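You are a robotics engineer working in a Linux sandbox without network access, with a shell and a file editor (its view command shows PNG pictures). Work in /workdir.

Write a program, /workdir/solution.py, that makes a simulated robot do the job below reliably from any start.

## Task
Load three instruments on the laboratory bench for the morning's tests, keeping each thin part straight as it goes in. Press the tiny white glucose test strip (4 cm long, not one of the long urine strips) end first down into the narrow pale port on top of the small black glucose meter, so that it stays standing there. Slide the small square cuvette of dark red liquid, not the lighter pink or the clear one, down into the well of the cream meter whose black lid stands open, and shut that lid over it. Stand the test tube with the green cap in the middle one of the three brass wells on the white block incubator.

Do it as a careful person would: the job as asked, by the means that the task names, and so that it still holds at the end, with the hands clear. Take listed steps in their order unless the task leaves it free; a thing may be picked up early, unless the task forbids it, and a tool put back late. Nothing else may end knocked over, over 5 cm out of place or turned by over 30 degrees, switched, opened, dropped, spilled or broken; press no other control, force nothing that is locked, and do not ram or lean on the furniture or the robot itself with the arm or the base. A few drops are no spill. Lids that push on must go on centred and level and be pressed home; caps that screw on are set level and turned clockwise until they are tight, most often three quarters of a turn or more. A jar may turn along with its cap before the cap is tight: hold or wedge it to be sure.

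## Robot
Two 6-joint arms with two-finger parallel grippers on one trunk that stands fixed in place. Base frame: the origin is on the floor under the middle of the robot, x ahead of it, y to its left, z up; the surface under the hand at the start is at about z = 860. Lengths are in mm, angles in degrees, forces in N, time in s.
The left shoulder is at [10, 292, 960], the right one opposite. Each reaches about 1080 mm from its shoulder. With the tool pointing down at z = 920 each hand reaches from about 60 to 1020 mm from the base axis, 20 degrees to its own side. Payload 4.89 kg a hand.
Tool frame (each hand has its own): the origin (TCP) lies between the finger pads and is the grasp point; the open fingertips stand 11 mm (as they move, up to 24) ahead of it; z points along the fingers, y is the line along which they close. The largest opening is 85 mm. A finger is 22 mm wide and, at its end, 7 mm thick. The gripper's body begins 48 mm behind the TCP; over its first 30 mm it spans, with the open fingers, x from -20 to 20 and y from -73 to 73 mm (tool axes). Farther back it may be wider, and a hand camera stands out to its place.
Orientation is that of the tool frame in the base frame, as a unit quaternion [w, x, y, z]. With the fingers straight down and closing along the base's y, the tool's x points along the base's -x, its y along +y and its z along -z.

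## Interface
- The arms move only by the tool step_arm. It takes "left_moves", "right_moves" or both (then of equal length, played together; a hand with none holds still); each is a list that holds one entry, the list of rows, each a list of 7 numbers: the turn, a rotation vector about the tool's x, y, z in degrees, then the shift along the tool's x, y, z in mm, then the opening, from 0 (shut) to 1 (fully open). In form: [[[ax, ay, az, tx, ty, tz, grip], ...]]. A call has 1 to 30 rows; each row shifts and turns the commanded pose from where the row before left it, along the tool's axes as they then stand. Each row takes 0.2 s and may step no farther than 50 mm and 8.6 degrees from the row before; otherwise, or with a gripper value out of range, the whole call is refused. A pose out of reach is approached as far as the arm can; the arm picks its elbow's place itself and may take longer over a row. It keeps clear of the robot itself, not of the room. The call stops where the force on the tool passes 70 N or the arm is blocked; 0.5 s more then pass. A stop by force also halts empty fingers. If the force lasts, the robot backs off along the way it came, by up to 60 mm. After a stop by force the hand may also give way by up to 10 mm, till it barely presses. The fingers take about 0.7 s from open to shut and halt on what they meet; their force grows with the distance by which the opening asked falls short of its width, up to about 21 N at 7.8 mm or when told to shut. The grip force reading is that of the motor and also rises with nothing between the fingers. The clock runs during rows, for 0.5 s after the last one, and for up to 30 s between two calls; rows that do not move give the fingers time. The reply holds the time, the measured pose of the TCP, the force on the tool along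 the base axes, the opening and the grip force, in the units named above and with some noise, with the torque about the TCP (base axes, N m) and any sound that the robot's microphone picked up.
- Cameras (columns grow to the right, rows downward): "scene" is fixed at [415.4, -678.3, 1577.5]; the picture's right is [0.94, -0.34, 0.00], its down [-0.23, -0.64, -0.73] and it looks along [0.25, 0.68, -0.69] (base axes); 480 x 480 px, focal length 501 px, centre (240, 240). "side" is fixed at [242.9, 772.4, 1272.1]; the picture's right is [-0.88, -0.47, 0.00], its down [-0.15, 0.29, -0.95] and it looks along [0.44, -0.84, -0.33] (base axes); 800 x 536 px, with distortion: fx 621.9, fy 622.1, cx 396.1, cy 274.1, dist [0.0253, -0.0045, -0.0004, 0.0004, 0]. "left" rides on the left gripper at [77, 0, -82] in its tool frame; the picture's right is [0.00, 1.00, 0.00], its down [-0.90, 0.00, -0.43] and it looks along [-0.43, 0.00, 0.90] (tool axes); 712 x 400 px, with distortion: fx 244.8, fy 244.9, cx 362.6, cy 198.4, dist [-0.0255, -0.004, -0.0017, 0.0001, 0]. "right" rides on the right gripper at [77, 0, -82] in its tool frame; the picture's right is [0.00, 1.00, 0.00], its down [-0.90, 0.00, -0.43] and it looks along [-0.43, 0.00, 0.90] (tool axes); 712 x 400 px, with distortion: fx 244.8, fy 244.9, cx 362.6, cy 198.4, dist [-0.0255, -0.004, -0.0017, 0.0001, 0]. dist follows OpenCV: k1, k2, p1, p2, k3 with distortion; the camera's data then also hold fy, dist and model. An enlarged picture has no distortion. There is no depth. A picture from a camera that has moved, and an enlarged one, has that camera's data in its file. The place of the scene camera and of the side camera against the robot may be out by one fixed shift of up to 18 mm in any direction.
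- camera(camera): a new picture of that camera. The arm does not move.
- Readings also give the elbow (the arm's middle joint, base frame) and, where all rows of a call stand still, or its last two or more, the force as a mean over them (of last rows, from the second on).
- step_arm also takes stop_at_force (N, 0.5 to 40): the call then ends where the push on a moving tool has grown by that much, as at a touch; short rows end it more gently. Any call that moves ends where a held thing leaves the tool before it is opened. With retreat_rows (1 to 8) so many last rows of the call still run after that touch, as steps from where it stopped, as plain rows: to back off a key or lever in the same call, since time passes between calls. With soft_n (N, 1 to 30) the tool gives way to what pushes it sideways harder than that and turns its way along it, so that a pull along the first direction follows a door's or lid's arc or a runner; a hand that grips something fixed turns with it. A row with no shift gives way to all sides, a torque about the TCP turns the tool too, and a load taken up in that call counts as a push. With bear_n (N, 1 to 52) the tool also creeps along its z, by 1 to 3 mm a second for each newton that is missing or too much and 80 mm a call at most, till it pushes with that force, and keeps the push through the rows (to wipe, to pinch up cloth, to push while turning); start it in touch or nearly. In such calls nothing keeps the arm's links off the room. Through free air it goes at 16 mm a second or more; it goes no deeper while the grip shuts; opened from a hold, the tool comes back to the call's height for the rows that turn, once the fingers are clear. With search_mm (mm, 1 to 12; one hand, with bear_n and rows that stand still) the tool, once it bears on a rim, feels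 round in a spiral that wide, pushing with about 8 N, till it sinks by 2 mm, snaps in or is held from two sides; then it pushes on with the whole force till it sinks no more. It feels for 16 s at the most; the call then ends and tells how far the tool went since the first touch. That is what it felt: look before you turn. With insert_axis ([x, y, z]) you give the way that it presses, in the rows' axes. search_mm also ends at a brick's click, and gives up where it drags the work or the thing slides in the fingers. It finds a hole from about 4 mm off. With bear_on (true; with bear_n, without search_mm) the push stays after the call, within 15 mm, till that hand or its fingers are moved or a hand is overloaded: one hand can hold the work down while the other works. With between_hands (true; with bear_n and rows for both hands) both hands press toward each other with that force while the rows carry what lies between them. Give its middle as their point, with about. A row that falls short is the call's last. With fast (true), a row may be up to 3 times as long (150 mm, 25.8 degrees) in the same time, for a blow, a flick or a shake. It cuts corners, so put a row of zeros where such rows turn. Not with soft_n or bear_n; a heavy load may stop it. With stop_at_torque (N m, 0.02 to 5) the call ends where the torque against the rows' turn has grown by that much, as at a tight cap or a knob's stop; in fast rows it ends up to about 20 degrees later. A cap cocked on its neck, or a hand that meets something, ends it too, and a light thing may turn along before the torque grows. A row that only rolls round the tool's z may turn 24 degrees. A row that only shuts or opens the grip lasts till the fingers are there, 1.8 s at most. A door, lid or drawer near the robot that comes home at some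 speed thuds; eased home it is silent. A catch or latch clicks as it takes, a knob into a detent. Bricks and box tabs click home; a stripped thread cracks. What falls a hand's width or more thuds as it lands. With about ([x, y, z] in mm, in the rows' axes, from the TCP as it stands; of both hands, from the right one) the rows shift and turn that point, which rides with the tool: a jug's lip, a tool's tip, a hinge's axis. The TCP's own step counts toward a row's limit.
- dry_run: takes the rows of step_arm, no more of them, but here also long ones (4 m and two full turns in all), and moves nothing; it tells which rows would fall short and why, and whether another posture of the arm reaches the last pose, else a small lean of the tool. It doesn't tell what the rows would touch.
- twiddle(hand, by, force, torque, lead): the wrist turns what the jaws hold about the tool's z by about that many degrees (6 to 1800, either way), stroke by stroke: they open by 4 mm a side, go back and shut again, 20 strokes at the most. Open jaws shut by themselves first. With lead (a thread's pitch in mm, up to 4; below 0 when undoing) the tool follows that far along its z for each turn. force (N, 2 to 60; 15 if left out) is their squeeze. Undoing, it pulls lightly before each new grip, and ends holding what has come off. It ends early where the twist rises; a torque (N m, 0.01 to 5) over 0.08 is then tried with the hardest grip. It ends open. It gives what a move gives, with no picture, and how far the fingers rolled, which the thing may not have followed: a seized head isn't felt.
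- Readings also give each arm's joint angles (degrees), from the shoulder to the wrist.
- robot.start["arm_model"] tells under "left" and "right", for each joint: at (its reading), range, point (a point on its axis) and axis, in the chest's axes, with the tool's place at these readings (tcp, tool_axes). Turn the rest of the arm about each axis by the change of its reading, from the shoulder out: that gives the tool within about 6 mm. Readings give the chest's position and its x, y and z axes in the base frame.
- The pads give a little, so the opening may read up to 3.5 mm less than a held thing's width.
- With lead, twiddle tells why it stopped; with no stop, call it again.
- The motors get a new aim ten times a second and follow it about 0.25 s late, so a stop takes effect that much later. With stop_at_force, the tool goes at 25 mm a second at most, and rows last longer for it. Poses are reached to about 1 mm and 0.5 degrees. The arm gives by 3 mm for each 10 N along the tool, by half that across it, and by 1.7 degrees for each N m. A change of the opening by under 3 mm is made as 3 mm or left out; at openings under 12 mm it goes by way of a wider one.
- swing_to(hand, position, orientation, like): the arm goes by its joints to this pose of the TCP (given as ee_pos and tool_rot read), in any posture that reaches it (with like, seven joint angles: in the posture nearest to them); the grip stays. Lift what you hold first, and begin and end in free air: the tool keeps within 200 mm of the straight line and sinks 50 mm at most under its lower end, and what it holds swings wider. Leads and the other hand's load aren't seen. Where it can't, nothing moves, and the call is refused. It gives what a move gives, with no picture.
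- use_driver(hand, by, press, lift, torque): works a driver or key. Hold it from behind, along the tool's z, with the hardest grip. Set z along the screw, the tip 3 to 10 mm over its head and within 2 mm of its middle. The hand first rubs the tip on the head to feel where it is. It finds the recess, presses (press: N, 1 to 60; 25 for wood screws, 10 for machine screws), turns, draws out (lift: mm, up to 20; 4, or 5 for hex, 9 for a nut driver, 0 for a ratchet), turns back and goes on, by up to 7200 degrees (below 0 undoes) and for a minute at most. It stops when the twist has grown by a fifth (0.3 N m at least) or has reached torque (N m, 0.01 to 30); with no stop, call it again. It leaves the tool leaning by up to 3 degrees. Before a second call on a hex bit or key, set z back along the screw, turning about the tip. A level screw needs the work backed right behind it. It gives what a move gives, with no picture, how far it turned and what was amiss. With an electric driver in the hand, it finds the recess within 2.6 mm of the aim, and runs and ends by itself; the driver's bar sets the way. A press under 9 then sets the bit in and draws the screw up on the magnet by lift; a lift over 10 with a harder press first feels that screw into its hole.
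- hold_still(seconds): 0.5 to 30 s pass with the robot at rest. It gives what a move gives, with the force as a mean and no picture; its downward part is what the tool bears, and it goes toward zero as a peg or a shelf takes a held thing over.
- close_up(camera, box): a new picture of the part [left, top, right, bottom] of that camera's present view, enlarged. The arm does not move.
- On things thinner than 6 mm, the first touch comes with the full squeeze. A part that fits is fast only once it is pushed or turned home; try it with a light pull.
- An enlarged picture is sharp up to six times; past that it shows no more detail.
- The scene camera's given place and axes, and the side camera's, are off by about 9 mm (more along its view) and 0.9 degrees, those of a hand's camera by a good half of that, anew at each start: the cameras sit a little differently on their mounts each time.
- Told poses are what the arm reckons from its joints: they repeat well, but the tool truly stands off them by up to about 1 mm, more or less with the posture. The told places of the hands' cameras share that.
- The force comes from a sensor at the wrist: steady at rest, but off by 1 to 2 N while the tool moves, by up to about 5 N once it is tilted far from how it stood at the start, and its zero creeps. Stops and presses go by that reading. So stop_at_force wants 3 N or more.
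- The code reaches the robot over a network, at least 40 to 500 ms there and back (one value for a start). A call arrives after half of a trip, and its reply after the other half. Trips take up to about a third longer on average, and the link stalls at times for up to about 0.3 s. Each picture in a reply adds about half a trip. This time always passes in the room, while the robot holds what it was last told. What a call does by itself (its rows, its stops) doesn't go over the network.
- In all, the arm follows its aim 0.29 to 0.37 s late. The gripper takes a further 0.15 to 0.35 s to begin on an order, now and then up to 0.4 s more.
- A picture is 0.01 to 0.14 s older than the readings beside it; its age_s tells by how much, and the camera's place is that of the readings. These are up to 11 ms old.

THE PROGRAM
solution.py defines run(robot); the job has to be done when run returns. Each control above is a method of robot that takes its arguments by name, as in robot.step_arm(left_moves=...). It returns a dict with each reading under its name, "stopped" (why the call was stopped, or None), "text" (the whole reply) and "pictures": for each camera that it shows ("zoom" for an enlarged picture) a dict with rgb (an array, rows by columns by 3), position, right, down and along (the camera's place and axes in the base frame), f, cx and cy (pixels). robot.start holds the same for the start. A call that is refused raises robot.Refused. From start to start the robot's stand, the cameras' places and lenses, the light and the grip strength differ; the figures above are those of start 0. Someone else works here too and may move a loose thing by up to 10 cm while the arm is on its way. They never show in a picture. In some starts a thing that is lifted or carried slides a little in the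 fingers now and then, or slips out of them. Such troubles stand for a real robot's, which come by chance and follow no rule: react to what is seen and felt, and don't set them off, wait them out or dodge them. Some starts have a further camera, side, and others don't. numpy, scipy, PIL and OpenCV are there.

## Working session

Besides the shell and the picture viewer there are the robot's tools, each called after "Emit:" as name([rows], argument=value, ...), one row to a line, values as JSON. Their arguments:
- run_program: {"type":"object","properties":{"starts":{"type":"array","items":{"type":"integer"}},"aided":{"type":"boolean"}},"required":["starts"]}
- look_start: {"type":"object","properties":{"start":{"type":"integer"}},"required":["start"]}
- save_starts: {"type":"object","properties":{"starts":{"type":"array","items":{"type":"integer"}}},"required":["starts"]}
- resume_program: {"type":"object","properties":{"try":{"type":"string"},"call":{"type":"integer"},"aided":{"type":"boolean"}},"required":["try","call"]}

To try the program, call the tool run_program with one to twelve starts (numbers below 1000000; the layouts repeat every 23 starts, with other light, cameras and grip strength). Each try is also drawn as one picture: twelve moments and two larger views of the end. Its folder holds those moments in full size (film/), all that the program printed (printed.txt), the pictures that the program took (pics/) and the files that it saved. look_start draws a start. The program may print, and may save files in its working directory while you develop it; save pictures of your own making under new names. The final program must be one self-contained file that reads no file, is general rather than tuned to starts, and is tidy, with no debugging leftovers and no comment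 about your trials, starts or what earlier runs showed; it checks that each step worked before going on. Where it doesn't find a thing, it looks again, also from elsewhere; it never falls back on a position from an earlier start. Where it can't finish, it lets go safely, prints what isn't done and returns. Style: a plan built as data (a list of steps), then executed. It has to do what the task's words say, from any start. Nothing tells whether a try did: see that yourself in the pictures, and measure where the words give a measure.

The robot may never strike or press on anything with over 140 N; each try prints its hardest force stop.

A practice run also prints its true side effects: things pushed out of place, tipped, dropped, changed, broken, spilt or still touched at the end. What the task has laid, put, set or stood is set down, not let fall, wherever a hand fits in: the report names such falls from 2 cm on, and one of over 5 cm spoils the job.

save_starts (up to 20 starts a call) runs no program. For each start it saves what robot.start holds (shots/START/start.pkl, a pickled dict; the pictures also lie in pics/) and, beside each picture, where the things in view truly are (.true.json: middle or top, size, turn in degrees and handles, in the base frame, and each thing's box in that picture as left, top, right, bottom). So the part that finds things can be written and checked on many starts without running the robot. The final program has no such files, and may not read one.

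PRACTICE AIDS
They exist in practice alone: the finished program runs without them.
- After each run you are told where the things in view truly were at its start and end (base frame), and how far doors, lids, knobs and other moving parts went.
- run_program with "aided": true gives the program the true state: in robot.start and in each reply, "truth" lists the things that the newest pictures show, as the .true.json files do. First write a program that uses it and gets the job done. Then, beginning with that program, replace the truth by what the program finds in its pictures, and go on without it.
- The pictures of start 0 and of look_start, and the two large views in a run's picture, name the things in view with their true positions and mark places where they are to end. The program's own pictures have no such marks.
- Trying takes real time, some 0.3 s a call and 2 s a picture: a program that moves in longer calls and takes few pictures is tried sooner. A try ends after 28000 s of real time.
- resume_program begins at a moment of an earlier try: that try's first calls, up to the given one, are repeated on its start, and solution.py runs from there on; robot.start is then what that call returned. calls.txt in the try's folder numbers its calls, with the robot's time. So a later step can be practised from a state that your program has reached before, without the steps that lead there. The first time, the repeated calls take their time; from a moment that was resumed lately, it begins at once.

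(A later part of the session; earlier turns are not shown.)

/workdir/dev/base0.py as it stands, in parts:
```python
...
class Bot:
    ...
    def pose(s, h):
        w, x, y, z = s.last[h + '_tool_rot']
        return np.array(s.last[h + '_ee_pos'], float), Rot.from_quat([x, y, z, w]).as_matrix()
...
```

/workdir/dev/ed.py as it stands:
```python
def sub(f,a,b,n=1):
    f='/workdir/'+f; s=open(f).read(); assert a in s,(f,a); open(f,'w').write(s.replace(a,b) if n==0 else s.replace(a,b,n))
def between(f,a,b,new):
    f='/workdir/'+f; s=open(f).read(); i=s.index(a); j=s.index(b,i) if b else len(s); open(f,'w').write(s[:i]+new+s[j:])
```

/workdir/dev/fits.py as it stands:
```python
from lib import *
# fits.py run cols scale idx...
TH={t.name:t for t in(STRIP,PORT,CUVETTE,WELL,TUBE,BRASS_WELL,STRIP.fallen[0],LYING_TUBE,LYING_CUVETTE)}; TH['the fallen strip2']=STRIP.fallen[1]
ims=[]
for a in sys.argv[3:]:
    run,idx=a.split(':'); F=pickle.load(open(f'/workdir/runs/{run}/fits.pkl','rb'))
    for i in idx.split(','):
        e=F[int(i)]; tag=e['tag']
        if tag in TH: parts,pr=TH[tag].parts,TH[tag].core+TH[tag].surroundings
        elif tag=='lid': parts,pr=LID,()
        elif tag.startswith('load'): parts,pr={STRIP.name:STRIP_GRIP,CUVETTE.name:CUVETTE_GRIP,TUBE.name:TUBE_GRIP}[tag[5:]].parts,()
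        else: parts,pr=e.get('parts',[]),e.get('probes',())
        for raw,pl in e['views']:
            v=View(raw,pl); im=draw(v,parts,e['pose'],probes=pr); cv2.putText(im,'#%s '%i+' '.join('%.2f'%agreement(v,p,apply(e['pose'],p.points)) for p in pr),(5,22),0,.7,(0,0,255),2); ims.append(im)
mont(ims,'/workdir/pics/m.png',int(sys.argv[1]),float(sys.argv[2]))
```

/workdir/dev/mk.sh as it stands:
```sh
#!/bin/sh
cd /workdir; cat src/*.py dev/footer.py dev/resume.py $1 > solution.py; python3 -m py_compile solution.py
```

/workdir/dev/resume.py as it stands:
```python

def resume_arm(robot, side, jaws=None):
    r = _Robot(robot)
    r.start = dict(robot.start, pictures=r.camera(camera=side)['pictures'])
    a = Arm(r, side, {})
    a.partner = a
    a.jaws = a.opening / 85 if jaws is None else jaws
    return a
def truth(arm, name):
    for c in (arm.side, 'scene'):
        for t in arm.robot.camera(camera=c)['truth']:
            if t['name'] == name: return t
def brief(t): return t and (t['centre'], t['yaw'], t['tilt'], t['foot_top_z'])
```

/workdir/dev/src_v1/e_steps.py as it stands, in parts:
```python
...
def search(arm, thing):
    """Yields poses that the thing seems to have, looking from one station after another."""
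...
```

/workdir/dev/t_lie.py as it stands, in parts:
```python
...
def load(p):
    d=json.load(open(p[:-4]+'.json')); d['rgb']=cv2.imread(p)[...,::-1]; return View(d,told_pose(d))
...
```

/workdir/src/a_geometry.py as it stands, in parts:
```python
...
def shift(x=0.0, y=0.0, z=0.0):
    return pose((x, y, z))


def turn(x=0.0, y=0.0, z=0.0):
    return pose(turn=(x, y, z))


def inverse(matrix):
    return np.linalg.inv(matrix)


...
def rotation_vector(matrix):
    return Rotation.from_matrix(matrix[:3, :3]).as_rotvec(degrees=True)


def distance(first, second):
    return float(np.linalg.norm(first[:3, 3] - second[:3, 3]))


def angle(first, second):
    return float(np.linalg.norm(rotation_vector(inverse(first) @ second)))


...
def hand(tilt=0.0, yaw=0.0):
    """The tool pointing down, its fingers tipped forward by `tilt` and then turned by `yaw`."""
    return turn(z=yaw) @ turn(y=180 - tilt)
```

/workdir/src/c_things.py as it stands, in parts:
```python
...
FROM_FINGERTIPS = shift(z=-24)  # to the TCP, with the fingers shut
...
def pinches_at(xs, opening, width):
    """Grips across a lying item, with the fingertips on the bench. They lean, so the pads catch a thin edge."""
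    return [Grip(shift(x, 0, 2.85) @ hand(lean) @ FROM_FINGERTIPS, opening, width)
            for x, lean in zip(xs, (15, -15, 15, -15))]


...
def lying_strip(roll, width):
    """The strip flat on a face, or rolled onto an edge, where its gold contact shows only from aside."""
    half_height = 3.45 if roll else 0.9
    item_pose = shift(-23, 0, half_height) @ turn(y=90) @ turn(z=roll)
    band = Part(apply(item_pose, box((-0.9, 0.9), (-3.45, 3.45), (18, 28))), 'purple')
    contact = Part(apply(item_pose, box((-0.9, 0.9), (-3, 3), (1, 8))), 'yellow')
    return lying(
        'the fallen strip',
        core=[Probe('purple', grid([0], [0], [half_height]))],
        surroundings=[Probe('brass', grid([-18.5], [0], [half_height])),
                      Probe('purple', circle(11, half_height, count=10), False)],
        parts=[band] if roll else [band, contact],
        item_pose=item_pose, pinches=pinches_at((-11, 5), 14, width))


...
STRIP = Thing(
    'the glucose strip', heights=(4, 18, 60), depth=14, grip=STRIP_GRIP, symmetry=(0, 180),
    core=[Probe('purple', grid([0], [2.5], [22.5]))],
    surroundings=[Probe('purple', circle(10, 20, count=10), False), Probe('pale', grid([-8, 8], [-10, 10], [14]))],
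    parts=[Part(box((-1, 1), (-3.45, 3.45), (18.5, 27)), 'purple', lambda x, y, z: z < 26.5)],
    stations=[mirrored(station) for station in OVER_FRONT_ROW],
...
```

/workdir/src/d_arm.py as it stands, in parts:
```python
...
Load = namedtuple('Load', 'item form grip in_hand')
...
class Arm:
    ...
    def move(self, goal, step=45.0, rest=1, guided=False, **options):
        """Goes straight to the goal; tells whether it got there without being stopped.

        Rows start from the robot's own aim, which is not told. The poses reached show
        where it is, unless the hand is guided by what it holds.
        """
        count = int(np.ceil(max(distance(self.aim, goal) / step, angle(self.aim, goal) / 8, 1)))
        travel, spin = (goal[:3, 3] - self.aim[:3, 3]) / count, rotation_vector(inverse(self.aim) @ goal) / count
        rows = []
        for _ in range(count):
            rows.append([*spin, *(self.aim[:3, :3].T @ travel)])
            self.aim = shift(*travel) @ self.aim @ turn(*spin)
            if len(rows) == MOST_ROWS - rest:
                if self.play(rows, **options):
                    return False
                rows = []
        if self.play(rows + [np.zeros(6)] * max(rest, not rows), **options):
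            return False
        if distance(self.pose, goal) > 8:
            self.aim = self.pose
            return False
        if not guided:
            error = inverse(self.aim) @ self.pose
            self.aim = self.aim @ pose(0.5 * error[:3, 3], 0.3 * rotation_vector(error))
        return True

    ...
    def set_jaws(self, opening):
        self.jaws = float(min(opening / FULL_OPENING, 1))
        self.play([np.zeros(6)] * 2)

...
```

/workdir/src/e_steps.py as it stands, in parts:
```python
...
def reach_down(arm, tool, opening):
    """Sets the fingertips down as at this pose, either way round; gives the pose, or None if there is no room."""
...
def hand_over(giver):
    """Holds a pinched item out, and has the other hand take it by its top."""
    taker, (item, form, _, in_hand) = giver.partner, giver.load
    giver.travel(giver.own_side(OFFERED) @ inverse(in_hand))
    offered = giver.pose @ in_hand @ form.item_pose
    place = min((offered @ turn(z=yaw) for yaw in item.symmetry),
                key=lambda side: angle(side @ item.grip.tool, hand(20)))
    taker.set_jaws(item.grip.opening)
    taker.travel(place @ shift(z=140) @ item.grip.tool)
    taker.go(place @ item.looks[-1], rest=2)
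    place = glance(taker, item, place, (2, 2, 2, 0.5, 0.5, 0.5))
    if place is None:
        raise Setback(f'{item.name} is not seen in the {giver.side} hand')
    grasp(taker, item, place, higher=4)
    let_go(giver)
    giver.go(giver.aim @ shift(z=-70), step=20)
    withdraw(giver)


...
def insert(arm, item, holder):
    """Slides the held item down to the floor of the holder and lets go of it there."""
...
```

```bash
cd /workdir; cat > dev/x_hold.py <<'EOF'

def run(robot):
    a = resume_arm(robot, 'right')
    form = STRIP.fallen[0]
    for n in range(15):
        ask = (0, 4.5, 5.8)[n % 3]
        a.load = None
        a.set_jaws(40); t = truth(a, 'glucose strip')
        if not t or t['centre'][2] > 862 or t['centre'][2] < 850: print('gone', brief(t)); break
        place = shift(*t['centre'][:2], 860) @ turn(z=t['yaw'] % 180 - 270)
        tool = reach_down(a, place @ shift(-8, 0, 2.85) @ hand(15) @ FROM_FINGERTIPS, 14)
        if tool is None: print('blocked'); break
        a.set_jaws(ask); o = [a.opening]; g = a.robot.hold_still(seconds=0.5)['right_grasp_force']
        a.move(shift(z=40) @ a.aim, step=12); o.append(a.opening)
        home = pose((430, -400, 925), rotation_vector(a.aim))
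        a.move(home, step=20); o.append(a.opening)
        for k in range(2):
            if a.opening < 1: break
            a.move(shift(0, 100, 0) @ home); o.append(a.opening)
            a.move(home @ turn(z=60) @ turn(y=20)); o.append(a.opening)
            a.move(home); o.append(a.opening)
        t2 = truth(a, 'glucose strip')
        a.move(shift(z=-34) @ home, step=10); a.move(shift(z=-45) @ home, step=2, stop_at_force=3); a.set_jaws(14); a.move(shift(z=90) @ a.aim, step=20)
        print(ask, 'grip', g, o, brief(t), '->', brief(t2))
EOF
dev/mk.sh dev/x_hold.py
```

```text
(no output)
```

Emit:
resume_program(try="026_start3", call=79, aided=true)

```text
start 3: the program ran to its end; ended at 493 s after 182 calls; force stops 0; side effects: glucose strip was dropped, not set down; picture: runs/043_start3/film.png
truly, at the start (base frame, mm): glucose strip middle [690.0, -380.0, 884.0], turned -90.0 degrees; glucose meter strip port top [610.0, -420.0, 920.0], turned -90.0 degrees; sample cuvette middle [610.0, -60.0, 888.0], turned -90.0 degrees; haemoglobin meter cuvette well top [905.0, -80.0, 932.0], turned -90.0 degrees; haemoglobin meter lid middle [986.0, -80.0, 977.0], turned to 95.0 degrees (shut 0.0, open 95.0); reagent tube middle [600.0, 450.0, 915.0], turned -90.0 degrees; block incubator middle well top [905.0, 150.0, 948.0], turned -90.0 degrees; blood tube middle [580.0, 200.0, 915.0], turned -90.0 degrees; blood tube middle [620.0, 160.0, 915.0], turned -90.0 degrees; sponge middle [600.0, -230.0, 876.0]; blood tube middle [620.0, 240.0, 915.0], turned -90.0 degrees; blood tube middle [580.0, 280.0, 915.0], turned -90.0 degrees; sample rack middle [600.0, 220.0, 885.0], turned -90.0 degrees; glucose meter middle [595.0, -420.0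, 897.0], turned -90.0 degrees; control cuvette middle [610.0, -100.0, 888.0], turned -90.0 degrees; blank cuvette middle [610.0, -20.0, 888.0], turned -90.0 degrees
truly, at the end (base frame, mm): glucose strip middle [718.0, -46.0, 861.0], turned -131.0 degrees; glucose meter strip port top [610.0, -420.0, 920.0], turned -90.0 degrees; sample cuvette middle [610.0, -60.0, 888.0], turned -90.0 degrees; haemoglobin meter cuvette well top [905.0, -80.0, 932.0], turned -90.0 degrees; haemoglobin meter lid middle [986.0, -80.0, 977.0], turned to 95.0 degrees (shut 0.0, open 95.0); reagent tube middle [600.0, 450.0, 915.0], turned -90.0 degrees; block incubator middle well top [905.0, 150.0, 948.0], turned -90.0 degrees; haemoglobin meter power switch middle [768.0, -30.0, 903.0], turned to -0.0 degrees (shut 0.0, open 24.0); haemoglobin meter zero key middle [769.0, -80.0, 902.0], slid to -0.0 (shut 0.0, open 2.0); haemoglobin meter read key middle [769.0, -125.0, 902.0], slid to -0.0 (shut 0.0, open 2.0); blank cuvette middle [610.0, -20.0, 888.0], turned -90.0 degrees; control cuvette middle [610.0, -100.0, 888.0], turned -90.0 degrees; haemoglobin meter middle [850.0, -80.0, 906.0], turned -90.0 degrees; cuvette stand middle [610.0, -60.0, 870.0], turned -90.0 degrees; block incubator heat dial middle [768.0, 108.0, 919.0], turned to 0.0 degrees (shut 0.0, open 90.0); sponge middle [600.0, -230.0, 876.0]
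truly, parts that move: haemoglobin meter lid turns from 0 (shut) to 95 (open) degrees: 95 at the start, 95 to 95 on the way, 95 at the end; label printer power switch turns from 0 (shut) to 24 (open) degrees: -0 at the start, -0 to -0 on the way, -0 at the end; urine strip reader power switch turns from 0 (shut) to 24 (open) degrees: -0 at the start, -0 to -0 on the way, -0 at the end; label printer print key slides from 0 (shut) to 2 (open) mm: -0 at the start, -0 to -0 on the way, -0 at the end; haemoglobin meter read key slides from 0 (shut) to 2 (open) mm: -0 at the start, -0 to -0 on the way, -0 at the end; haemoglobin meter power switch turns from 0 (shut) to 24 (open) degrees: -0 at the start, -0 to -0 on the way, -0 at the end; haemoglobin meter zero key slides from 0 (shut) to 2 (open) mm: -0 at the start, -0 to -0 on the way, -0 at the end; block incubator heat dial turns from 0 (shut) to 90 (open) degrees: 0 at the start, 0 to 0 on the way, 0 at the end
0 grip 27.1 [6.0, 6.0, 6.0, 6.0, 6.0, 6.0, 6.0, 6.0, 6.0] ([505.0, -431.0, 861.0], -78.0, 90, [860.0, 862.0]) -> ([415.0, -403.0, 899.0], -78.0, 90, [898.0, 900.0])
4.5 grip 26.9 [5.5, 5.5, 5.5, 5.5, 4.1, 4.1, 4.1, 4.1, 4.1] ([416.0, -403.0, 861.0], -78.0, 90, [860.0, 862.0]) -> ([374.0, -364.0, 861.0], -114.0, 90, [860.0, 862.0])
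5.8 grip 0.9 [6.5, 6.5, 6.5, 6.5, 6.0, 6.0, 6.0, 6.0, 6.0] ([374.0, -364.0, 861.0], -114.0, 90, [860.0, 862.0]) -> ([452.0, -348.0, 861.0], 19.0, 90, [860.0, 862.0])
0 grip 27.0 [6.0, 6.0, 6.0, 6.0, 6.0, 6.0, 6.0, 6.0, 6.0] ([452.0, -348.0, 861.0], 19.0, 90, [860.0, 862.0]) -> ([425.0, -386.0, 899.0], 20.0, 90, [899.0, 900.0])
4.5 grip 27.0 [6.0, 6.0, 6.0, 6.0, 6.0, 6.0, 6.0, 6.0, 6.0] ([425.0, -386.0, 861.0], 20.0, 90, [860.0, 862.0]) -> ([425.0, -386.0, 900.0], 19.0, 89, [899.0, 901.0])
5.8 grip 0.6 [6.5, 6.0, 6.0, 6.0, 6.0, 6.0, 6.0, 6.0, 6.0] ([425.0, -387.0, 861.0], 19.0, 90, [860.0, 862.0]) -> ([425.0, -387.0, 861.0], 19.0, 90, [860.0, 862.0])
0 grip 27.5 [6.0, 6.0, 6.0, 6.0, 6.0, 6.0, 6.0, 6.0, 6.0] ([426.0, -386.0, 861.0], 20.0, 90, [860.0, 862.0]) -> ([425.0, -387.0, 899.0], 20.0, 90, [899.0, 900.0])
4.5 grip 27.1 [5.5, 6.0, 6.0, 4.1, 4.1, 4.1, 4.1, 4.1, 4.1] ([425.0, -387.0, 861.0], 20.0, 90, [860.0, 862.0]) -> ([718.0, -46.0, 861.0], -131.0, 90, [860.0, 862.0])
blocked
```

```bash
cd /workdir; cat > /tmp/e2.py <<'EOF'
import sys; sys.path.insert(0,'dev')
from ed import *
d='src/d_arm.py'
sub(d,'''        count = int(np.ceil(max(distance(self.aim, goal) / step, angle(self.aim, goal) / 8, 1)))
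''','''        pinched = self.load and self.load.form is not self.load.item
        step, turn_step = (min(step, 12), 2.5) if pinched else (step, 8)
        count = int(np.ceil(max(distance(self.aim, goal) / step, angle(self.aim, goal) / turn_step, 1)))
''')
EOF
python3 /tmp/e2.py
cat > dev/x_hold.py <<'EOF'

def run(robot):
    a = resume_arm(robot, 'right')
    form = STRIP.fallen[0]
    for n in range(12):
        a.load = None
        a.set_jaws(40); t = truth(a, 'glucose strip')
        if not t or t['centre'][2] > 862 or t['centre'][2] < 850: print('gone', brief(t)); break
        place = shift(*t['centre'][:2], 860) @ turn(z=t['yaw'] % 180 - 270)
        tool = reach_down(a, place @ shift(-11 if n % 2 else 0, 0, 2.85) @ hand(15) @ FROM_FINGERTIPS, 14)
        if tool is None: print('blocked'); break
        a.set_jaws(0); o = [a.opening]
        a.load = Load(STRIP, form, form.pinches[0], inverse(tool) @ place)
        home = pose((430, -400, 925), rotation_vector(a.aim))
        try:
            a.move(shift(z=40) @ a.aim, step=12); o.append(a.opening)
            a.move(home, step=20); o.append(a.opening)
            a.move(shift(0, 100, 0) @ home); o.append(a.opening)
            a.move(shift(z=40) @ home @ turn(z=60) @ turn(y=20)); o.append(a.opening)
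            a.move(home); o.append(a.opening)
        except Setback: o.append('lost')
        t2 = truth(a, 'glucose strip'); a.load = None
        a.move(shift(z=-34) @ home, step=10); a.move(shift(z=-45) @ home, step=2, stop_at_force=3); a.set_jaws(14); a.move(shift(z=90) @ a.aim, step=20)
        print(o, brief(t), '->', brief(t2)[0])
EOF
dev/mk.sh dev/x_hold.py
```

```text
(no output)
```

Emit:
resume_program(try="026_start3", call=79, aided=true)

```text
start 3: the program ran to its end; ended at 534 s after 183 calls; force stops 0; side effects: none; picture: runs/044_start3/film.png
truly, at the start (base frame, mm): glucose strip middle [690.0, -380.0, 884.0], turned -90.0 degrees; glucose meter strip port top [610.0, -420.0, 920.0], turned -90.0 degrees; sample cuvette middle [610.0, -60.0, 888.0], turned -90.0 degrees; haemoglobin meter cuvette well top [905.0, -80.0, 932.0], turned -90.0 degrees; haemoglobin meter lid middle [986.0, -80.0, 977.0], turned to 95.0 degrees (shut 0.0, open 95.0); reagent tube middle [600.0, 450.0, 915.0], turned -90.0 degrees; block incubator middle well top [905.0, 150.0, 948.0], turned -90.0 degrees; blood tube middle [580.0, 200.0, 915.0], turned -90.0 degrees; blood tube middle [620.0, 160.0, 915.0], turned -90.0 degrees; sponge middle [600.0, -230.0, 876.0]; blood tube middle [620.0, 240.0, 915.0], turned -90.0 degrees; blood tube middle [580.0, 280.0, 915.0], turned -90.0 degrees; sample rack middle [600.0, 220.0, 885.0], turned -90.0 degrees; glucose meter middle [595.0, -420.0, 897.0], turned -90.0 degrees; control cuvette middle [610.0, -100.0, 888.0], turned -90.0 degrees; blank cuvette middle [610.0, -20.0, 888.0], turned -90.0 degrees
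truly, at the end (base frame, mm): glucose strip middle [425.0, -407.0, 861.0], turned 98.0 degrees; glucose meter strip port top [610.0, -420.0, 920.0], turned -90.0 degrees; sample cuvette middle [610.0, -60.0, 888.0], turned -90.0 degrees; haemoglobin meter cuvette well top [905.0, -80.0, 932.0], turned -90.0 degrees; haemoglobin meter lid middle [986.0, -80.0, 977.0], turned to 95.0 degrees (shut 0.0, open 95.0); reagent tube middle [600.0, 450.0, 915.0], turned -90.0 degrees; block incubator middle well top [905.0, 150.0, 948.0], turned -90.0 degrees; glucose meter middle [595.0, -420.0, 897.0], turned -90.0 degrees; control dropper middle [600.0, -510.0, 890.0], turned -90.0 degrees; sponge middle [600.0, -230.0, 876.0]; strip stand middle [690.0, -398.0, 869.0], turned -90.0 degrees; urine test strip middle [590.0, -665.0, 883.0], turned 0.0 degrees; label printer power switch middle [768.0, -366.0, 902.0], turned to -0.0 degrees (shut 0.0, open 24.0); urine test strip middle [590.0, -700.0, 883.0], turned 0.0 degrees; strip rest middle [590.0, -700.0, 871.0], turned -90.0 degrees; control cuvette middle [610.0, -100.0, 888.0], turned -90.0 degrees
truly, parts that move: haemoglobin meter lid turns from 0 (shut) to 95 (open) degrees: 95 at the start, 95 to 95 on the way, 95 at the end; label printer power switch turns from 0 (shut) to 24 (open) degrees: -0 at the start, -0 to -0 on the way, -0 at the end; urine strip reader power switch turns from 0 (shut) to 24 (open) degrees: -0 at the start, -0 to -0 on the way, -0 at the end; label printer print key slides from 0 (shut) to 2 (open) mm: -0 at the start, -0 to -0 on the way, -0 at the end; haemoglobin meter read key slides from 0 (shut) to 2 (open) mm: -0 at the start, -0 to -0 on the way, -0 at the end
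[6.0, 6.0, 6.0, 6.0, 6.0, 6.0] ([505.0, -431.0, 861.0], -78.0, 90, [860.0, 862.0]) -> [424.0, -401.0, 899.0]
[0.0, 'lost'] ([424.0, -401.0, 861.0], -79.0, 90, [860.0, 862.0]) -> [422.0, -402.0, 901.0]
[5.5, 5.5, 5.5, 5.5, 5.5, 5.5] ([426.0, -407.0, 861.0], 102.0, 90, [860.0, 862.0]) -> [424.0, -401.0, 899.0]
[0.0, 'lost'] ([424.0, -401.0, 861.0], 101.0, 90, [860.0, 862.0]) -> [424.0, -403.0, 861.0]
[6.0, 6.0, 6.0, 6.0, 6.0, 6.0] ([425.0, -407.0, 861.0], 104.0, 90, [860.0, 862.0]) -> [424.0, -402.0, 900.0]
[0.0, 'lost'] ([424.0, -402.0, 861.0], 104.0, 90, [860.0, 862.0]) -> [424.0, -403.0, 861.0]
[6.0, 6.0, 6.0, 6.0, 6.0, 6.0] ([425.0, -405.0, 861.0], 102.0, 90, [860.0, 862.0]) -> [423.0, -401.0, 900.0]
[0.0, 'lost'] ([424.0, -401.0, 861.0], 101.0, 90, [860.0, 862.0]) -> [424.0, -403.0, 861.0]
[6.0, 6.0, 6.0, 6.0, 6.0, 6.0] ([424.0, -405.0, 861.0], 101.0, 90, [860.0, 862.0]) -> [424.0, -401.0, 899.0]
[0.0, 'lost'] ([424.0, -402.0, 861.0], 101.0, 90, [860.0, 862.0]) -> [424.0, -402.0, 861.0]
[6.0, 6.0, 6.0, 6.0, 6.0, 6.0] ([424.0, -402.0, 861.0], 103.0, 90, [860.0, 862.0]) -> [423.0, -402.0, 899.0]
[0.0, 'lost'] ([424.0, -402.0, 861.0], 104.0, 90, [860.0, 862.0]) -> [424.0, -403.0, 861.0]
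```

```bash
cd /workdir; cat > /tmp/e3.py <<'EOF'
import sys; sys.path.insert(0,'dev')
from ed import *
sub('src/c_things.py','pinches_at((-11, 5), 14, width)','pinches_at((-8, 2), 14, width)')
sub('src/e_steps.py','higher=4)','higher=7)')
EOF
python3 /tmp/e3.py; dev/mkd.sh '_SEED=1; _DROPS={STRIP:(8,14), CUVETTE:(9,14)}; PLAN[:]=PLAN[:4]'
```

```text
ok
```

Emit:
run_program(starts=[2,3,4,6], aided=true)

```text
start 2: the program ran to its end; ended at 748 s after 414 calls; force stops 0; side effects: none; picture: runs/045_start2/film.png
truly, at the start (base frame, mm): glucose strip middle [640.0, -380.0, 884.0], turned -90.0 degrees; glucose meter strip port top [560.0, -420.0, 920.0], turned -90.0 degrees; sample cuvette middle [560.0, -60.0, 888.0], turned -90.0 degrees; haemoglobin meter cuvette well top [855.0, -80.0, 932.0], turned -90.0 degrees; haemoglobin meter lid middle [936.0, -80.0, 977.0], turned to 95.0 degrees (shut 0.0, open 95.0); reagent tube middle [550.0, 450.0, 915.0], turned -90.0 degrees; block incubator middle well top [855.0, 150.0, 948.0], turned -90.0 degrees; sponge middle [550.0, -230.0, 876.0]; control cuvette middle [560.0, -100.0, 888.0], turned -90.0 degrees; strip canister middle [840.0, -165.0, 1382.0], turned -88.0 degrees; cuvette stand middle [560.0, -60.0, 870.0], turned -90.0 degrees; strip canister middle [839.0, -96.0, 1382.0], turned -79.0 degrees; haemoglobin meter read key middle [719.0, -125.0, 902.0], slid to -0.0 (shut 0.0, open 2.0); blank cuvette middle [560.0, -20.0, 888.0], turned -90.0 degrees; glucose meter middle [545.0, -420.0, 897.0], turned -90.0 degrees; label printer print key middle [750.0, -350.0, 937.0], slid to -0.0 (shut 0.0, open 2.0)
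truly, at the end (base frame, mm): glucose strip middle [609.0, -423.0, 861.0], turned -170.0 degrees; glucose meter strip port top [553.0, -422.0, 920.0], turned -90.0 degrees; sample cuvette middle [854.0, -81.0, 955.0], turned -90.0 degrees; haemoglobin meter cuvette well top [855.0, -80.0, 932.0], turned -90.0 degrees; haemoglobin meter lid middle [936.0, -80.0, 977.0], turned to 95.0 degrees (shut 0.0, open 95.0); reagent tube middle [550.0, 450.0, 915.0], turned -90.0 degrees; block incubator middle well top [855.0, 150.0, 948.0], turned -90.0 degrees; haemoglobin meter middle [800.0, -80.0, 906.0], turned -90.0 degrees; haemoglobin meter plug middle [988.0, -140.0, 1050.0], turned -90.0 degrees; haemoglobin meter cord middle [960.0, -139.0, 913.0]; haemoglobin meter zero key middle [719.0, -80.0, 902.0], slid to -0.0 (shut 0.0, open 2.0); haemoglobin meter read key middle [719.0, -125.0, 902.0], slid to -0.0 (shut 0.0, open 2.0); haemoglobin meter power switch middle [718.0, -30.0, 903.0], turned to -0.0 degrees (shut 0.0, open 24.0); block incubator plug middle [988.0, 80.0, 1050.0], turned -90.0 degrees; block incubator cord middle [961.0, 83.0, 913.0]; label printer lid middle [846.0, -310.0, 960.0], turned to -0.0 degrees (shut 0.0, open 95.0)
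truly, parts that move: haemoglobin meter lid turns from 0 (shut) to 95 (open) degrees: 95 at the start, 95 to 95 on the way, 95 at the end; haemoglobin meter read key slides from 0 (shut) to 2 (open) mm: -0 at the start, -0 to -0 on the way, -0 at the end; label printer print key slides from 0 (shut) to 2 (open) mm: -0 at the start, -0 to -0 on the way, -0 at the end; label printer power switch turns from 0 (shut) to 24 (open) degrees: -0 at the start, -0 to -0 on the way, -0 at the end; urine strip reader power switch turns from 0 (shut) to 24 (open) degrees: -0 at the start, -0 to -0 on the way, -0 at the end; urine strip reader start key slides from 0 (shut) to 2 (open) mm: -0 at the start, -0 to -0 on the way, -0 at the end; urine strip reader tray slides from 0 (shut) to 135 (open) mm: 0 at the start, 0 to 0 on the way, 0 at the end; haemoglobin meter zero key slides from 0 (shut) to 2 (open) mm: -0 at the start, -0 to -0 on the way, -0 at the end
Setback: dropped on purpose.
Setback: there was no room for the fingers at the fallen strip.
Setback: there was no room for the fingers at the fallen strip.
Setback: there was no room for the fingers at the fallen strip.
Setback: there was no room for the fingers at the fallen strip.
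Setback: there was no room for the fingers at the fallen strip.
Setback: there was no room for the fingers at the fallen strip.
Setback: there was no room for the fingers at the fallen strip.
Setback: dropped on purpose.
Not done: press the strip into the glucose meter (there was no room for the fingers at the fallen strip).

start 3: the program ran to its end; ended at 734 s after 428 calls; force stops 0; side effects: none; picture: runs/045_start3/film.png
truly, at the start (base frame, mm): glucose strip middle [690.0, -380.0, 884.0], turned -90.0 degrees; glucose meter strip port top [610.0, -420.0, 920.0], turned -90.0 degrees; sample cuvette middle [610.0, -60.0, 888.0], turned -90.0 degrees; haemoglobin meter cuvette well top [905.0, -80.0, 932.0], turned -90.0 degrees; haemoglobin meter lid middle [986.0, -80.0, 977.0], turned to 95.0 degrees (shut 0.0, open 95.0); reagent tube middle [600.0, 450.0, 915.0], turned -90.0 degrees; block incubator middle well top [905.0, 150.0, 948.0], turned -90.0 degrees; blood tube middle [580.0, 200.0, 915.0], turned -90.0 degrees; blood tube middle [620.0, 160.0, 915.0], turned -90.0 degrees; sponge middle [600.0, -230.0, 876.0]; blood tube middle [620.0, 240.0, 915.0], turned -90.0 degrees; blood tube middle [580.0, 280.0, 915.0], turned -90.0 degrees; sample rack middle [600.0, 220.0, 885.0], turned -90.0 degrees; glucose meter middle [595.0, -420.0, 897.0], turned -90.0 degrees; control cuvette middle [610.0, -100.0, 888.0], turned -90.0 degrees; blank cuvette middle [610.0, -20.0, 888.0], turned -90.0 degrees
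truly, at the end (base frame, mm): glucose strip middle [626.0, -427.0, 940.0], turned -96.0 degrees; glucose meter strip port top [625.0, -427.0, 920.0], turned -96.0 degrees; sample cuvette middle [903.0, -80.0, 955.0], turned 0.0 degrees; haemoglobin meter cuvette well top [905.0, -80.0, 932.0], turned -90.0 degrees; haemoglobin meter lid middle [986.0, -80.0, 977.0], turned to 95.0 degrees (shut 0.0, open 95.0); reagent tube middle [600.0, 450.0, 915.0], turned -90.0 degrees; block incubator middle well top [905.0, 150.0, 948.0], turned -90.0 degrees; haemoglobin meter middle [850.0, -80.0, 906.0], turned -90.0 degrees; haemoglobin meter plug middle [1038.0, -140.0, 1050.0], turned -90.0 degrees; haemoglobin meter cord middle [1010.0, -139.0, 913.0]; haemoglobin meter zero key middle [769.0, -80.0, 902.0], slid to -0.0 (shut 0.0, open 2.0); haemoglobin meter read key middle [769.0, -125.0, 902.0], slid to -0.0 (shut 0.0, open 2.0); haemoglobin meter power switch middle [768.0, -30.0, 903.0], turned to -0.0 degrees (shut 0.0, open 24.0); block incubator plug middle [1038.0, 80.0, 1050.0], turned -90.0 degrees; block incubator cord middle [1011.0, 83.0, 913.0]; label printer lid middle [896.0, -310.0, 960.0], turned to -0.0 degrees (shut 0.0, open 95.0)
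truly, parts that move: haemoglobin meter lid turns from 0 (shut) to 95 (open) degrees: 95 at the start, 95 to 95 on the way, 95 at the end; label printer power switch turns from 0 (shut) to 24 (open) degrees: -0 at the start, -0 to -0 on the way, -0 at the end; label printer print key slides from 0 (shut) to 2 (open) mm: -0 at the start, -0 to -0 on the way, -0 at the end; urine strip reader power switch turns from 0 (shut) to 24 (open) degrees: -0 at the start, -0 to -0 on the way, -0 at the end; urine strip reader start key slides from 0 (shut) to 2 (open) mm: -0 at the start, -0 to -0 on the way, -0 at the end; urine strip reader tray slides from 0 (shut) to 135 (open) mm: 0 at the start, 0 to 0 on the way, 0 at the end; haemoglobin meter zero key slides from 0 (shut) to 2 (open) mm: -0 at the start, -0 to -0 on the way, -0 at the end; haemoglobin meter power switch turns from 0 (shut) to 24 (open) degrees: -0 at the start, -0 to -0 on the way, -0 at the end
Setback: dropped on purpose.
Setback: the glucose strip slipped out of the fingers.
Setback: the fingers did not close on the fallen strip.
Setback: dropped on purpose.
All three instruments are loaded and the lid is shut.

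start 4: the program ran to its end; ended at 770 s after 562 calls; force stops 0; side effects: glucose strip was dropped, not set down; picture: runs/045_start4/film.png
truly, at the start (base frame, mm): glucose strip middle [640.0, -430.0, 884.0], turned -90.0 degrees; glucose meter strip port top [560.0, -470.0, 920.0], turned -90.0 degrees; sample cuvette middle [560.0, -110.0, 888.0], turned -90.0 degrees; haemoglobin meter cuvette well top [855.0, -130.0, 932.0], turned -90.0 degrees; haemoglobin meter lid middle [936.0, -130.0, 977.0], turned to 95.0 degrees (shut 0.0, open 95.0); reagent tube middle [550.0, 400.0, 915.0], turned -90.0 degrees; block incubator middle well top [855.0, 100.0, 948.0], turned -90.0 degrees; sponge middle [550.0, -280.0, 876.0]; glucose meter middle [545.0, -470.0, 897.0], turned -90.0 degrees; blood tube middle [530.0, 150.0, 915.0], turned -90.0 degrees; control cuvette middle [560.0, -150.0, 888.0], turned -90.0 degrees; blood tube middle [530.0, 230.0, 915.0], turned -90.0 degrees; blood tube middle [570.0, 110.0, 915.0], turned -90.0 degrees; blood tube middle [570.0, 190.0, 915.0], turned -90.0 degrees; dropper cap middle [550.0, -560.0, 911.0], turned -90.0 degrees; label printer print key middle [750.0, -400.0, 937.0], slid to -0.0 (shut 0.0, open 2.0)
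truly, at the end (base frame, mm): glucose strip middle [603.0, -449.0, 870.0], turned -90.0 degrees; glucose meter strip port top [560.0, -470.0, 920.0], turned -90.0 degrees; sample cuvette middle [855.0, -130.0, 955.0], turned 0.0 degrees; haemoglobin meter cuvette well top [855.0, -130.0, 932.0], turned -90.0 degrees; haemoglobin meter lid middle [936.0, -130.0, 977.0], turned to 95.0 degrees (shut 0.0, open 95.0); reagent tube middle [550.0, 400.0, 915.0], turned -90.0 degrees; block incubator middle well top [855.0, 100.0, 948.0], turned -90.0 degrees; haemoglobin meter middle [800.0, -130.0, 906.0], turned -90.0 degrees; haemoglobin meter plug middle [988.0, -190.0, 1050.0], turned -90.0 degrees; haemoglobin meter cord middle [960.0, -188.0, 913.0]; haemoglobin meter zero key middle [719.0, -130.0, 902.0], slid to -0.0 (shut 0.0, open 2.0); haemoglobin meter read key middle [719.0, -175.0, 902.0], slid to -0.0 (shut 0.0, open 2.0); haemoglobin meter power switch middle [719.0, -80.0, 903.0], turned to -0.0 degrees (shut 0.0, open 24.0); block incubator plug middle [988.0, 30.0, 1050.0], turned -90.0 degrees; block incubator cord middle [961.0, 34.0, 913.0]; label printer lid middle [847.0, -360.0, 960.0], turned to -0.0 degrees (shut 0.0, open 95.0)
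truly, parts that move: haemoglobin meter lid turns from 0 (shut) to 95 (open) degrees: 95 at the start, 95 to 95 on the way, 95 at the end; label printer print key slides from 0 (shut) to 2 (open) mm: -0 at the start, -0 to -0 on the way, -0 at the end; microscope photo key slides from 0 (shut) to 2 (open) mm: -0 at the start, -0 to -0 on the way, -0 at the end; label printer power switch turns from 0 (shut) to 24 (open) degrees: -0 at the start, -0 to -0 on the way, -0 at the end; urine strip reader power switch turns from 0 (shut) to 24 (open) degrees: -0 at the start, -0 to -0 on the way, -0 at the end; urine strip reader start key slides from 0 (shut) to 2 (open) mm: -0 at the start, -0 to -0 on the way, -0 at the end; urine strip reader tray slides from 0 (shut) to 135 (open) mm: 0 at the start, 0 to 0 on the way, 0 at the end; label printer lid turns from 0 (shut) to 95 (open) degrees: -0 at the start, -0 to -0 on the way, -0 at the end
Setback: dropped on purpose.
Setback: the glucose strip was not found.
Setback: the glucose strip was not found.
Setback: dropped on purpose.
Not done: press the strip into the glucose meter (the glucose strip was not found).

start 6: the program ran to its end; ended at 1746 s after 1002 calls; force stops 0; side effects: none; picture: runs/045_start6/film.png
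truly, at the start (base frame, mm): glucose strip middle [690.0, -380.0, 884.0], turned -90.0 degrees; glucose meter strip port top [610.0, -420.0, 920.0], turned -90.0 degrees; sample cuvette middle [610.0, -60.0, 888.0], turned -90.0 degrees; haemoglobin meter cuvette well top [905.0, -80.0, 932.0], turned -90.0 degrees; haemoglobin meter lid middle [986.0, -80.0, 977.0], turned to 95.0 degrees (shut 0.0, open 95.0); reagent tube middle [600.0, 450.0, 915.0], turned -90.0 degrees; block incubator middle well top [905.0, 150.0, 948.0], turned -90.0 degrees; blood tube middle [580.0, 200.0, 915.0], turned -90.0 degrees; blood tube middle [620.0, 160.0, 915.0], turned -90.0 degrees; blood tube middle [580.0, 280.0, 915.0], turned -90.0 degrees; blood tube middle [620.0, 240.0, 915.0], turned -90.0 degrees; sample rack middle [600.0, 220.0, 885.0], turned -90.0 degrees; blank cuvette middle [610.0, -20.0, 888.0], turned -90.0 degrees; cuvette stand middle [610.0, -60.0, 870.0], turned -90.0 degrees; sponge middle [600.0, -230.0, 876.0]; centrifuge timer dial middle [708.0, 344.0, 932.0], turned to 0.0 degrees (shut 0.0, open 120.0)
truly, at the end (base frame, mm): glucose strip middle [424.0, -61.0, 863.0], turned 90.0 degrees; glucose meter strip port top [610.0, -420.0, 920.0], turned -90.0 degrees; sample cuvette middle [424.0, -61.0, 873.0], turned 178.0 degrees; haemoglobin meter cuvette well top [905.0, -80.0, 932.0], turned -90.0 degrees; haemoglobin meter lid middle [986.0, -80.0, 977.0], turned to 95.0 degrees (shut 0.0, open 95.0); reagent tube middle [600.0, 450.0, 915.0], turned -90.0 degrees; block incubator middle well top [905.0, 150.0, 948.0], turned -90.0 degrees; dropper cap middle [600.0, -510.0, 911.0], turned -90.0 degrees; balance tube middle [600.0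, 490.0, 915.0], turned -90.0 degrees; control dropper middle [600.0, -510.0, 890.0], turned -90.0 degrees; spore test vial middle [600.0, 410.0, 899.0], turned -90.0 degrees; glucose meter middle [595.0, -420.0, 897.0], turned -90.0 degrees; work rack middle [600.0, 430.0, 880.0], turned -90.0 degrees; strip rest middle [590.0, -700.0, 871.0], turned -90.0 degrees; urine test strip middle [590.0, -735.0, 883.0], turned 0.0 degrees
truly, parts that move: haemoglobin meter lid turns from 0 (shut) to 95 (open) degrees: 95 at the start, 95 to 95 on the way, 95 at the end; centrifuge timer dial turns from 0 (shut) to 120 (open) degrees: 0 at the start, 0 to 0 on the way, 0 at the end; label printer power switch turns from 0 (shut) to 24 (open) degrees: -0 at the start, -0 to -0 on the way, -0 at the end; label printer print key slides from 0 (shut) to 2 (open) mm: -0 at the start, -0 to -0 on the way, -0 at the end; urine strip reader power switch turns from 0 (shut) to 24 (open) degrees: -0 at the start, -0 to -0 on the way, -0 at the end; urine strip reader start key slides from 0 (shut) to 2 (open) mm: -0 at the start, -0 to -0 on the way, -0 at the end; urine strip reader tray slides from 0 (shut) to 135 (open) mm: 0 at the start, 0 to 0 on the way, 0 at the end; label printer lid turns from 0 (shut) to 95 (open) degrees: -0 at the start, -0 to -0 on the way, -0 at the end
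Setback: dropped on purpose.
Setback: the glucose strip was not found.
Setback: the left arm was held up on its way.
Setback: the glucose strip was not found.
Setback: dropped on purpose.
Setback: the dark red cuvette is not seen in the left hand.
Setback: the dark red cuvette is not seen in the left hand.
Setback: the dark red cuvette is not seen in the left hand.
Setback: the dark red cuvette is not seen in the left hand.
Setback: the dark red cuvette is not seen in the left hand.
Setback: the dark red cuvette is not seen in the left hand.
Setback: the dark red cuvette is not seen in the left hand.
Not done: press the strip into the glucose meter (the glucose strip was not found).
Not done: slide the cuvette into its meter (the dark red cuvette is not seen in the left hand).
```

```bash
cd /workdir; for s in 2 3 6; do echo == $s; grep -E "DROP|lies \[|left the tool|heard|70 N|STOP|measure.* 2 OK" runs/045_start$s/dev.txt | sed -E 's/stopped in |the force on the tool |; the commanded pose[^[]*|changed by as much as was asked//g; s/ +/ /g' | awk '/DROP/{n++} n==1' | cut -c1-130 | head -32; done
```

```text
== 2
 78.9 DROP the glucose strip row 8 [ 539.6 -420.1 999.3]
 78.9 lies [ 609. -423. 861.] (90, -170.0)
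 115.1 #22 measure fallen strip 2 OK q 0.99 like [1. 1.] err [-0.79 -0.16 -0.96] yaw -80.3
 125.1 call 93 STOP row 10 (right hand): [607.3, -412.3, 915.6] [0.4, 0.1, 0.8] 14.0 []
 135.3 call 97 STOP row 11 (right hand): [610.7, -434.6, 904.1] [-0.6, -0.4, -0.1] 14.0 []
 145.8 call 101 STOP row 11 (right hand): [614.2, -425.0, 901.4] [-0.3, -0.7, 1.7] 0.0 []
 155.3 call 105 STOP row 10 (right hand): [602.9, -427.5, 910.0] [-0.2, -0.3, -0.3] 0.0 []
 171.5 #25 measure fallen strip 2 OK q 0.98 like [1. 1.] err [-0.94 -0.31 -0.53] yaw -80.3
 181.8 call 121 STOP row 10 (right hand): [606.3, -412.3, 915.5] [0.1, -0.1, 1.6] 14.0 []
 192.0 call 125 STOP row 11 (right hand): [609.9, -433.7, 904.2] [-0.5, 0.0, 0.8] 14.0 []
 202.5 call 129 STOP row 11 (right hand): [614.7, -425.4, 901.2] [-0.2, -0.7, 1.2] 0.0 []
 212.1 call 133 STOP row 11 (right hand): [602.5, -427.5, 908.0] [0.3, 0.0, 0.8] 0.0 []
 228.3 #28 measure fallen strip 2 OK q 0.99 like [1. 1.] err [-1. -0.03 0. ] yaw -80.3
 238.5 call 149 STOP row 10 (right hand): [606.5, -411.8, 914.5] [-0.2, 0.0, 1.1] 14.0 []
 248.8 call 153 STOP row 11 (right hand): [610.0, -434.3, 903.3] [-0.1, 0.4, 0.8] 14.0 []
 259.3 call 157 STOP row 11 (right hand): [615.0, -424.9, 901.0] [0.2, 0.1, 1.2] 0.0 []
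 269.0 call 161 STOP row 11 (right hand): [603.1, -427.1, 906.8] [0.2, -0.2, 0.3] 0.0 []
 285.2 #31 measure fallen strip 2 OK q 0.98 like [1. 1.] err [-1.08 -0.05 -0.31] yaw -80.3
 295.3 call 177 STOP row 10 (right hand): [606.2, -412.0, 914.4] [0.4, -0.2, 0.2] 14.0 []
 305.6 call 181 STOP row 11 (right hand): [610.3, -434.0, 903.0] [-0.5, 0.0, 0.3] 14.0 []
 316.1 call 185 STOP row 11 (right hand): [614.1, -425.2, 901.0] [0.1, -0.6, 0.7] 0.0 []
 325.9 call 189 STOP row 11 (right hand): [602.8, -427.0, 905.6] [0.4, -0.3, 0.1] 0.0 []
 342.0 #34 measure fallen strip 2 OK q 0.98 like [1. 1.] err [-0.91 -0.29 -0.84] yaw -80.3
 352.5 call 205 STOP row 11 (right hand): [607.0, -411.8, 905.3] [0.3, -0.4, 1.6] 14.0 []
 362.7 call 209 STOP row 11 (right hand): [610.4, -434.7, 902.7] [-0.4, -0.6, 1.0] 14.0 []
 373.0 call 213 STOP row 11 (right hand): [614.3, -425.0, 901.2] [0.2, -0.2, 2.0] 0.0 []
 382.8 call 217 STOP row 11 (right hand): [603.3, -427.9, 902.7] [-0.2, 0.1, 0.5] 0.0 []
 399.2 #37 measure fallen strip 2 OK q 0.98 like [1. 1.] err [-0.88 -0.09 -0.04] yaw -80.3
 409.9 call 233 STOP row 11 (right hand): [607.0, -411.5, 905.2] [0.1, 0.3, 0.8] 14.0 []
 420.4 call 237 STOP row 11 (right hand): [610.2, -434.2, 902.9] [0.1, -0.4, 0.7] 14.0 []
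 430.9 call 241 STOP row 11 (right hand): [614.7, -425.4, 901.1] [0.5, 0.3, 2.0] 0.0 []
 440.7 call 245 STOP row 11 (right hand): [602.7, -427.4, 902.9] [0.1, 0.0, 0.5] 0.0 []
== 3
 82.0 DROP the glucose strip row 12 [ 589.9 -420.5 1000.1]
 82.0 lies [ 551. -409. 861.] (90, -2.0)
 131.6 #21 measure fallen strip 2 OK q 0.89 like [1. 1.] err [-0.92 0.73 -0.16] yaw -91.6
 145.1 call 101 STOP row 8 (right hand): [549.6, -395.9, 886.4] [0.2, -1.2, -0.7] 13.9 []
 150.0 call 103 STOP row 11 (right hand): the held thing left the tool[550.0, -396.3, 1006.8] [1.1, -1.5, -1.5] 0.0 ['heard: thud'
 194.6 #37 measure fallen strip 2 OK q 0.99 like [1. 1.] err [-0.81 0.26 -0.13] yaw 75.5
 205.6 call 142 STOP row 12 (right hand): [558.0, -396.7, 895.2] [1.3, -0.6, 0.0] 13.9 []
 218.9 call 147 STOP row 8 (right hand): [564.0, -373.1, 886.5] [0.0, -0.8, -1.6] 13.9 []
 242.5 call 156 STOP row 4 (right hand): [428.3, -59.8, 886.5] [0.6, -0.9, -0.1] 6.0 []
 244.0 call 157 STOP row 3 (right hand): [428.3, -59.8, 886.5] [0.5, -0.9, 0.3] 6.5 []
 261.2 #39 measure fallen strip 2 OK q 1.00 like [1. 1.] err [ 0.41 -0.2 0.7 ] yaw 0.1
 275.1 call 171 STOP row 9 (left hand): [405.0, -60.7, 886.4] [-0.3, 0.4, 0.5] 14.4 []
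 336.0 #50 measure fallen strip 2 OK q 0.90 like [1. 1.] err [ 0.82 -0.24 -0.77] yaw 0.2
 349.2 call 219 STOP row 7 (right hand): [471.2, -23.9, 886.4] [1.3, -2.0, -0.8] 13.9 []
 364.9 call 226 STOP row 5 (right hand): [405.8, -60.0, 886.4] [1.8, -1.2, -0.4] 5.5 []
 366.6 call 227 STOP row 4 (right hand): [405.9, -59.9, 886.4] [2.0, -1.1, -0.8] 5.5 []
 384.2 #52 measure fallen strip 2 OK q 1.00 like [1. 1.] err [ 0.68 -0.03 -0.31] yaw -0.4
 397.9 call 241 STOP row 7 (left hand): [406.3, -60.0, 886.5] [-1.3, 0.0, 1.2] 13.9 []
 461.2 #58 measure meter's port 2 OK q 0.99 like [1. 1.] err [ 0.25 -0.64 -0.07] yaw -6.3
 467.7 call 278 STOP row 4 (right hand): [625.1, -428.2, 986.6] [0.5, -0.8, -0.7] 1.7 []
 480.6 call 286 STOP row 7 (right hand): [625.5, -427.8, 972.4] [0.5, -0.7, -0.2] 1.7 []
 504.0 #66 measure meter's well 2 OK q 1.00 like [1. 1.] err [ 0.19 -0.23 0.15] yaw 0.0
 529.2 #71 measure red cuvette 2 OK q 1.00 like [1. 1.] err [ 0.4 -0.23 0.98] yaw 0.6
 544.0 call 331 STOP [898.3, -80.6, 1021.1] [1.5, -1.4, -1.1] 25.9 ['heard: click']
== 6
 77.9 DROP the glucose strip row 12 [ 590.3 -420.5 999.6]
 77.9 lies [ 590. -401. 923.] (90, 52.0)
 374.4 #47 measure fallen strip 2 OK q 0.73 like [1. 1.] err [0.48 0.45 0.57] yaw 91.4
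 389.2 call 321 STOP row 11 (right hand): [591.0, -412.3, 960.1] [0.6, 0.4, 0.5] 13.9 []
 402.6 call 326 STOP row 9 (right hand): [589.9, -389.0, 946.0] [-1.3, 0.6, 0.1] 13.9 []
 425.7 call 334 STOP row 5 (right hand): [412.0, -60.0, 886.0] [0.1, 0.3, -1.2] 1.7 []
 427.2 call 335 STOP row 3 (right hand): [412.1, -59.9, 886.0] [0.3, 0.4, -1.3] 1.7 []
 643.7 #81 measure meter's well 2 OK q 1.00 like [1. 1.] err [ 0.23 -0.14 0.2 ] yaw 0.0
 668.5 #86 measure red cuvette 2 OK q 1.00 like [1. 1.] err [ 0.74 -0.11 0.89] yaw -0.1
 683.0 call 534 STOP [857.5, -79.9, 1026.5] [-0.1, -0.3, -3.1] 25.9 ['heard: thud']
```

```bash
cd /workdir; sed -E 's/ +/ /g' runs/045_start6/dev.txt | awk '$1>78 && $1<470' | grep -v STOP | python3 -c "
import sys,re
for l in sys.stdin:
    m=re.search(r'err \[(.*?)\]',l)
    if m and sum(float(v)**2 for v in m.group(1).split()[:2])<100: print(l.rstrip()[:140])"; cd dev; python3 fits.py 2 0.6 045_start6:47,48,49 >/dev/null
```

```text
 173.3 #22 spot lucose strip OK q 0.93 err [ 0.14 -4.46 17. ] yaw 1.6
 188.5 #25 measure lucose strip 1 no q 0.28 like [0.] err [-4.06 -4.56 16.44] yaw 1.4
 298.0 #36 spot lucose strip OK q 0.89 err [ 0.16 -4.49 17. ] yaw 1.5
 313.0 #39 measure lucose strip 1 no q 0.27 like [0.] err [-4.12 -4.58 16.42] yaw 1.2
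 357.8 #45 spot fallen strip OK q 0.74 err [0.46 1.13 0.45] yaw 88.4
 371.9 #46 measure fallen strip 1 OK q 0.89 like [1.] err [0.35 0.28 1.15] yaw 91.0
 374.4 #47 measure fallen strip 2 OK q 0.73 like [1. 1.] err [0.48 0.45 0.57] yaw 91.4
 443.6 #48 measure fallen strip 1 no q 0.55 like [1.] err [-0.35 0.42 0.76] yaw 179.8
 450.4 #49 spot lucose strip OK q 0.80 err [ 0.46 -1.82 21. ] yaw -0.1
 450.4 #50 spot lucose strip OK q 0.83 err [ 0.42 -0.91 35. ] yaw 0.8
 450.4 #51 spot lucose strip OK q 0.86 err [ 0.47 1.5 77. ] yaw 3.0
 456.8 #52 measure lucose strip 1 no q 0.26 like [0.] err [ 0.52 -4.48 21. ] yaw -0.0
 459.1 #53 measure lucose strip 1 no q 0.00 like [0.] err [ 0.47 1.5 77. ] yaw 3.0
 461.2 #54 measure lucose strip 1 no q 0.12 like [0.] err [ 0.57 -4.99 35. ] yaw 0.9
```

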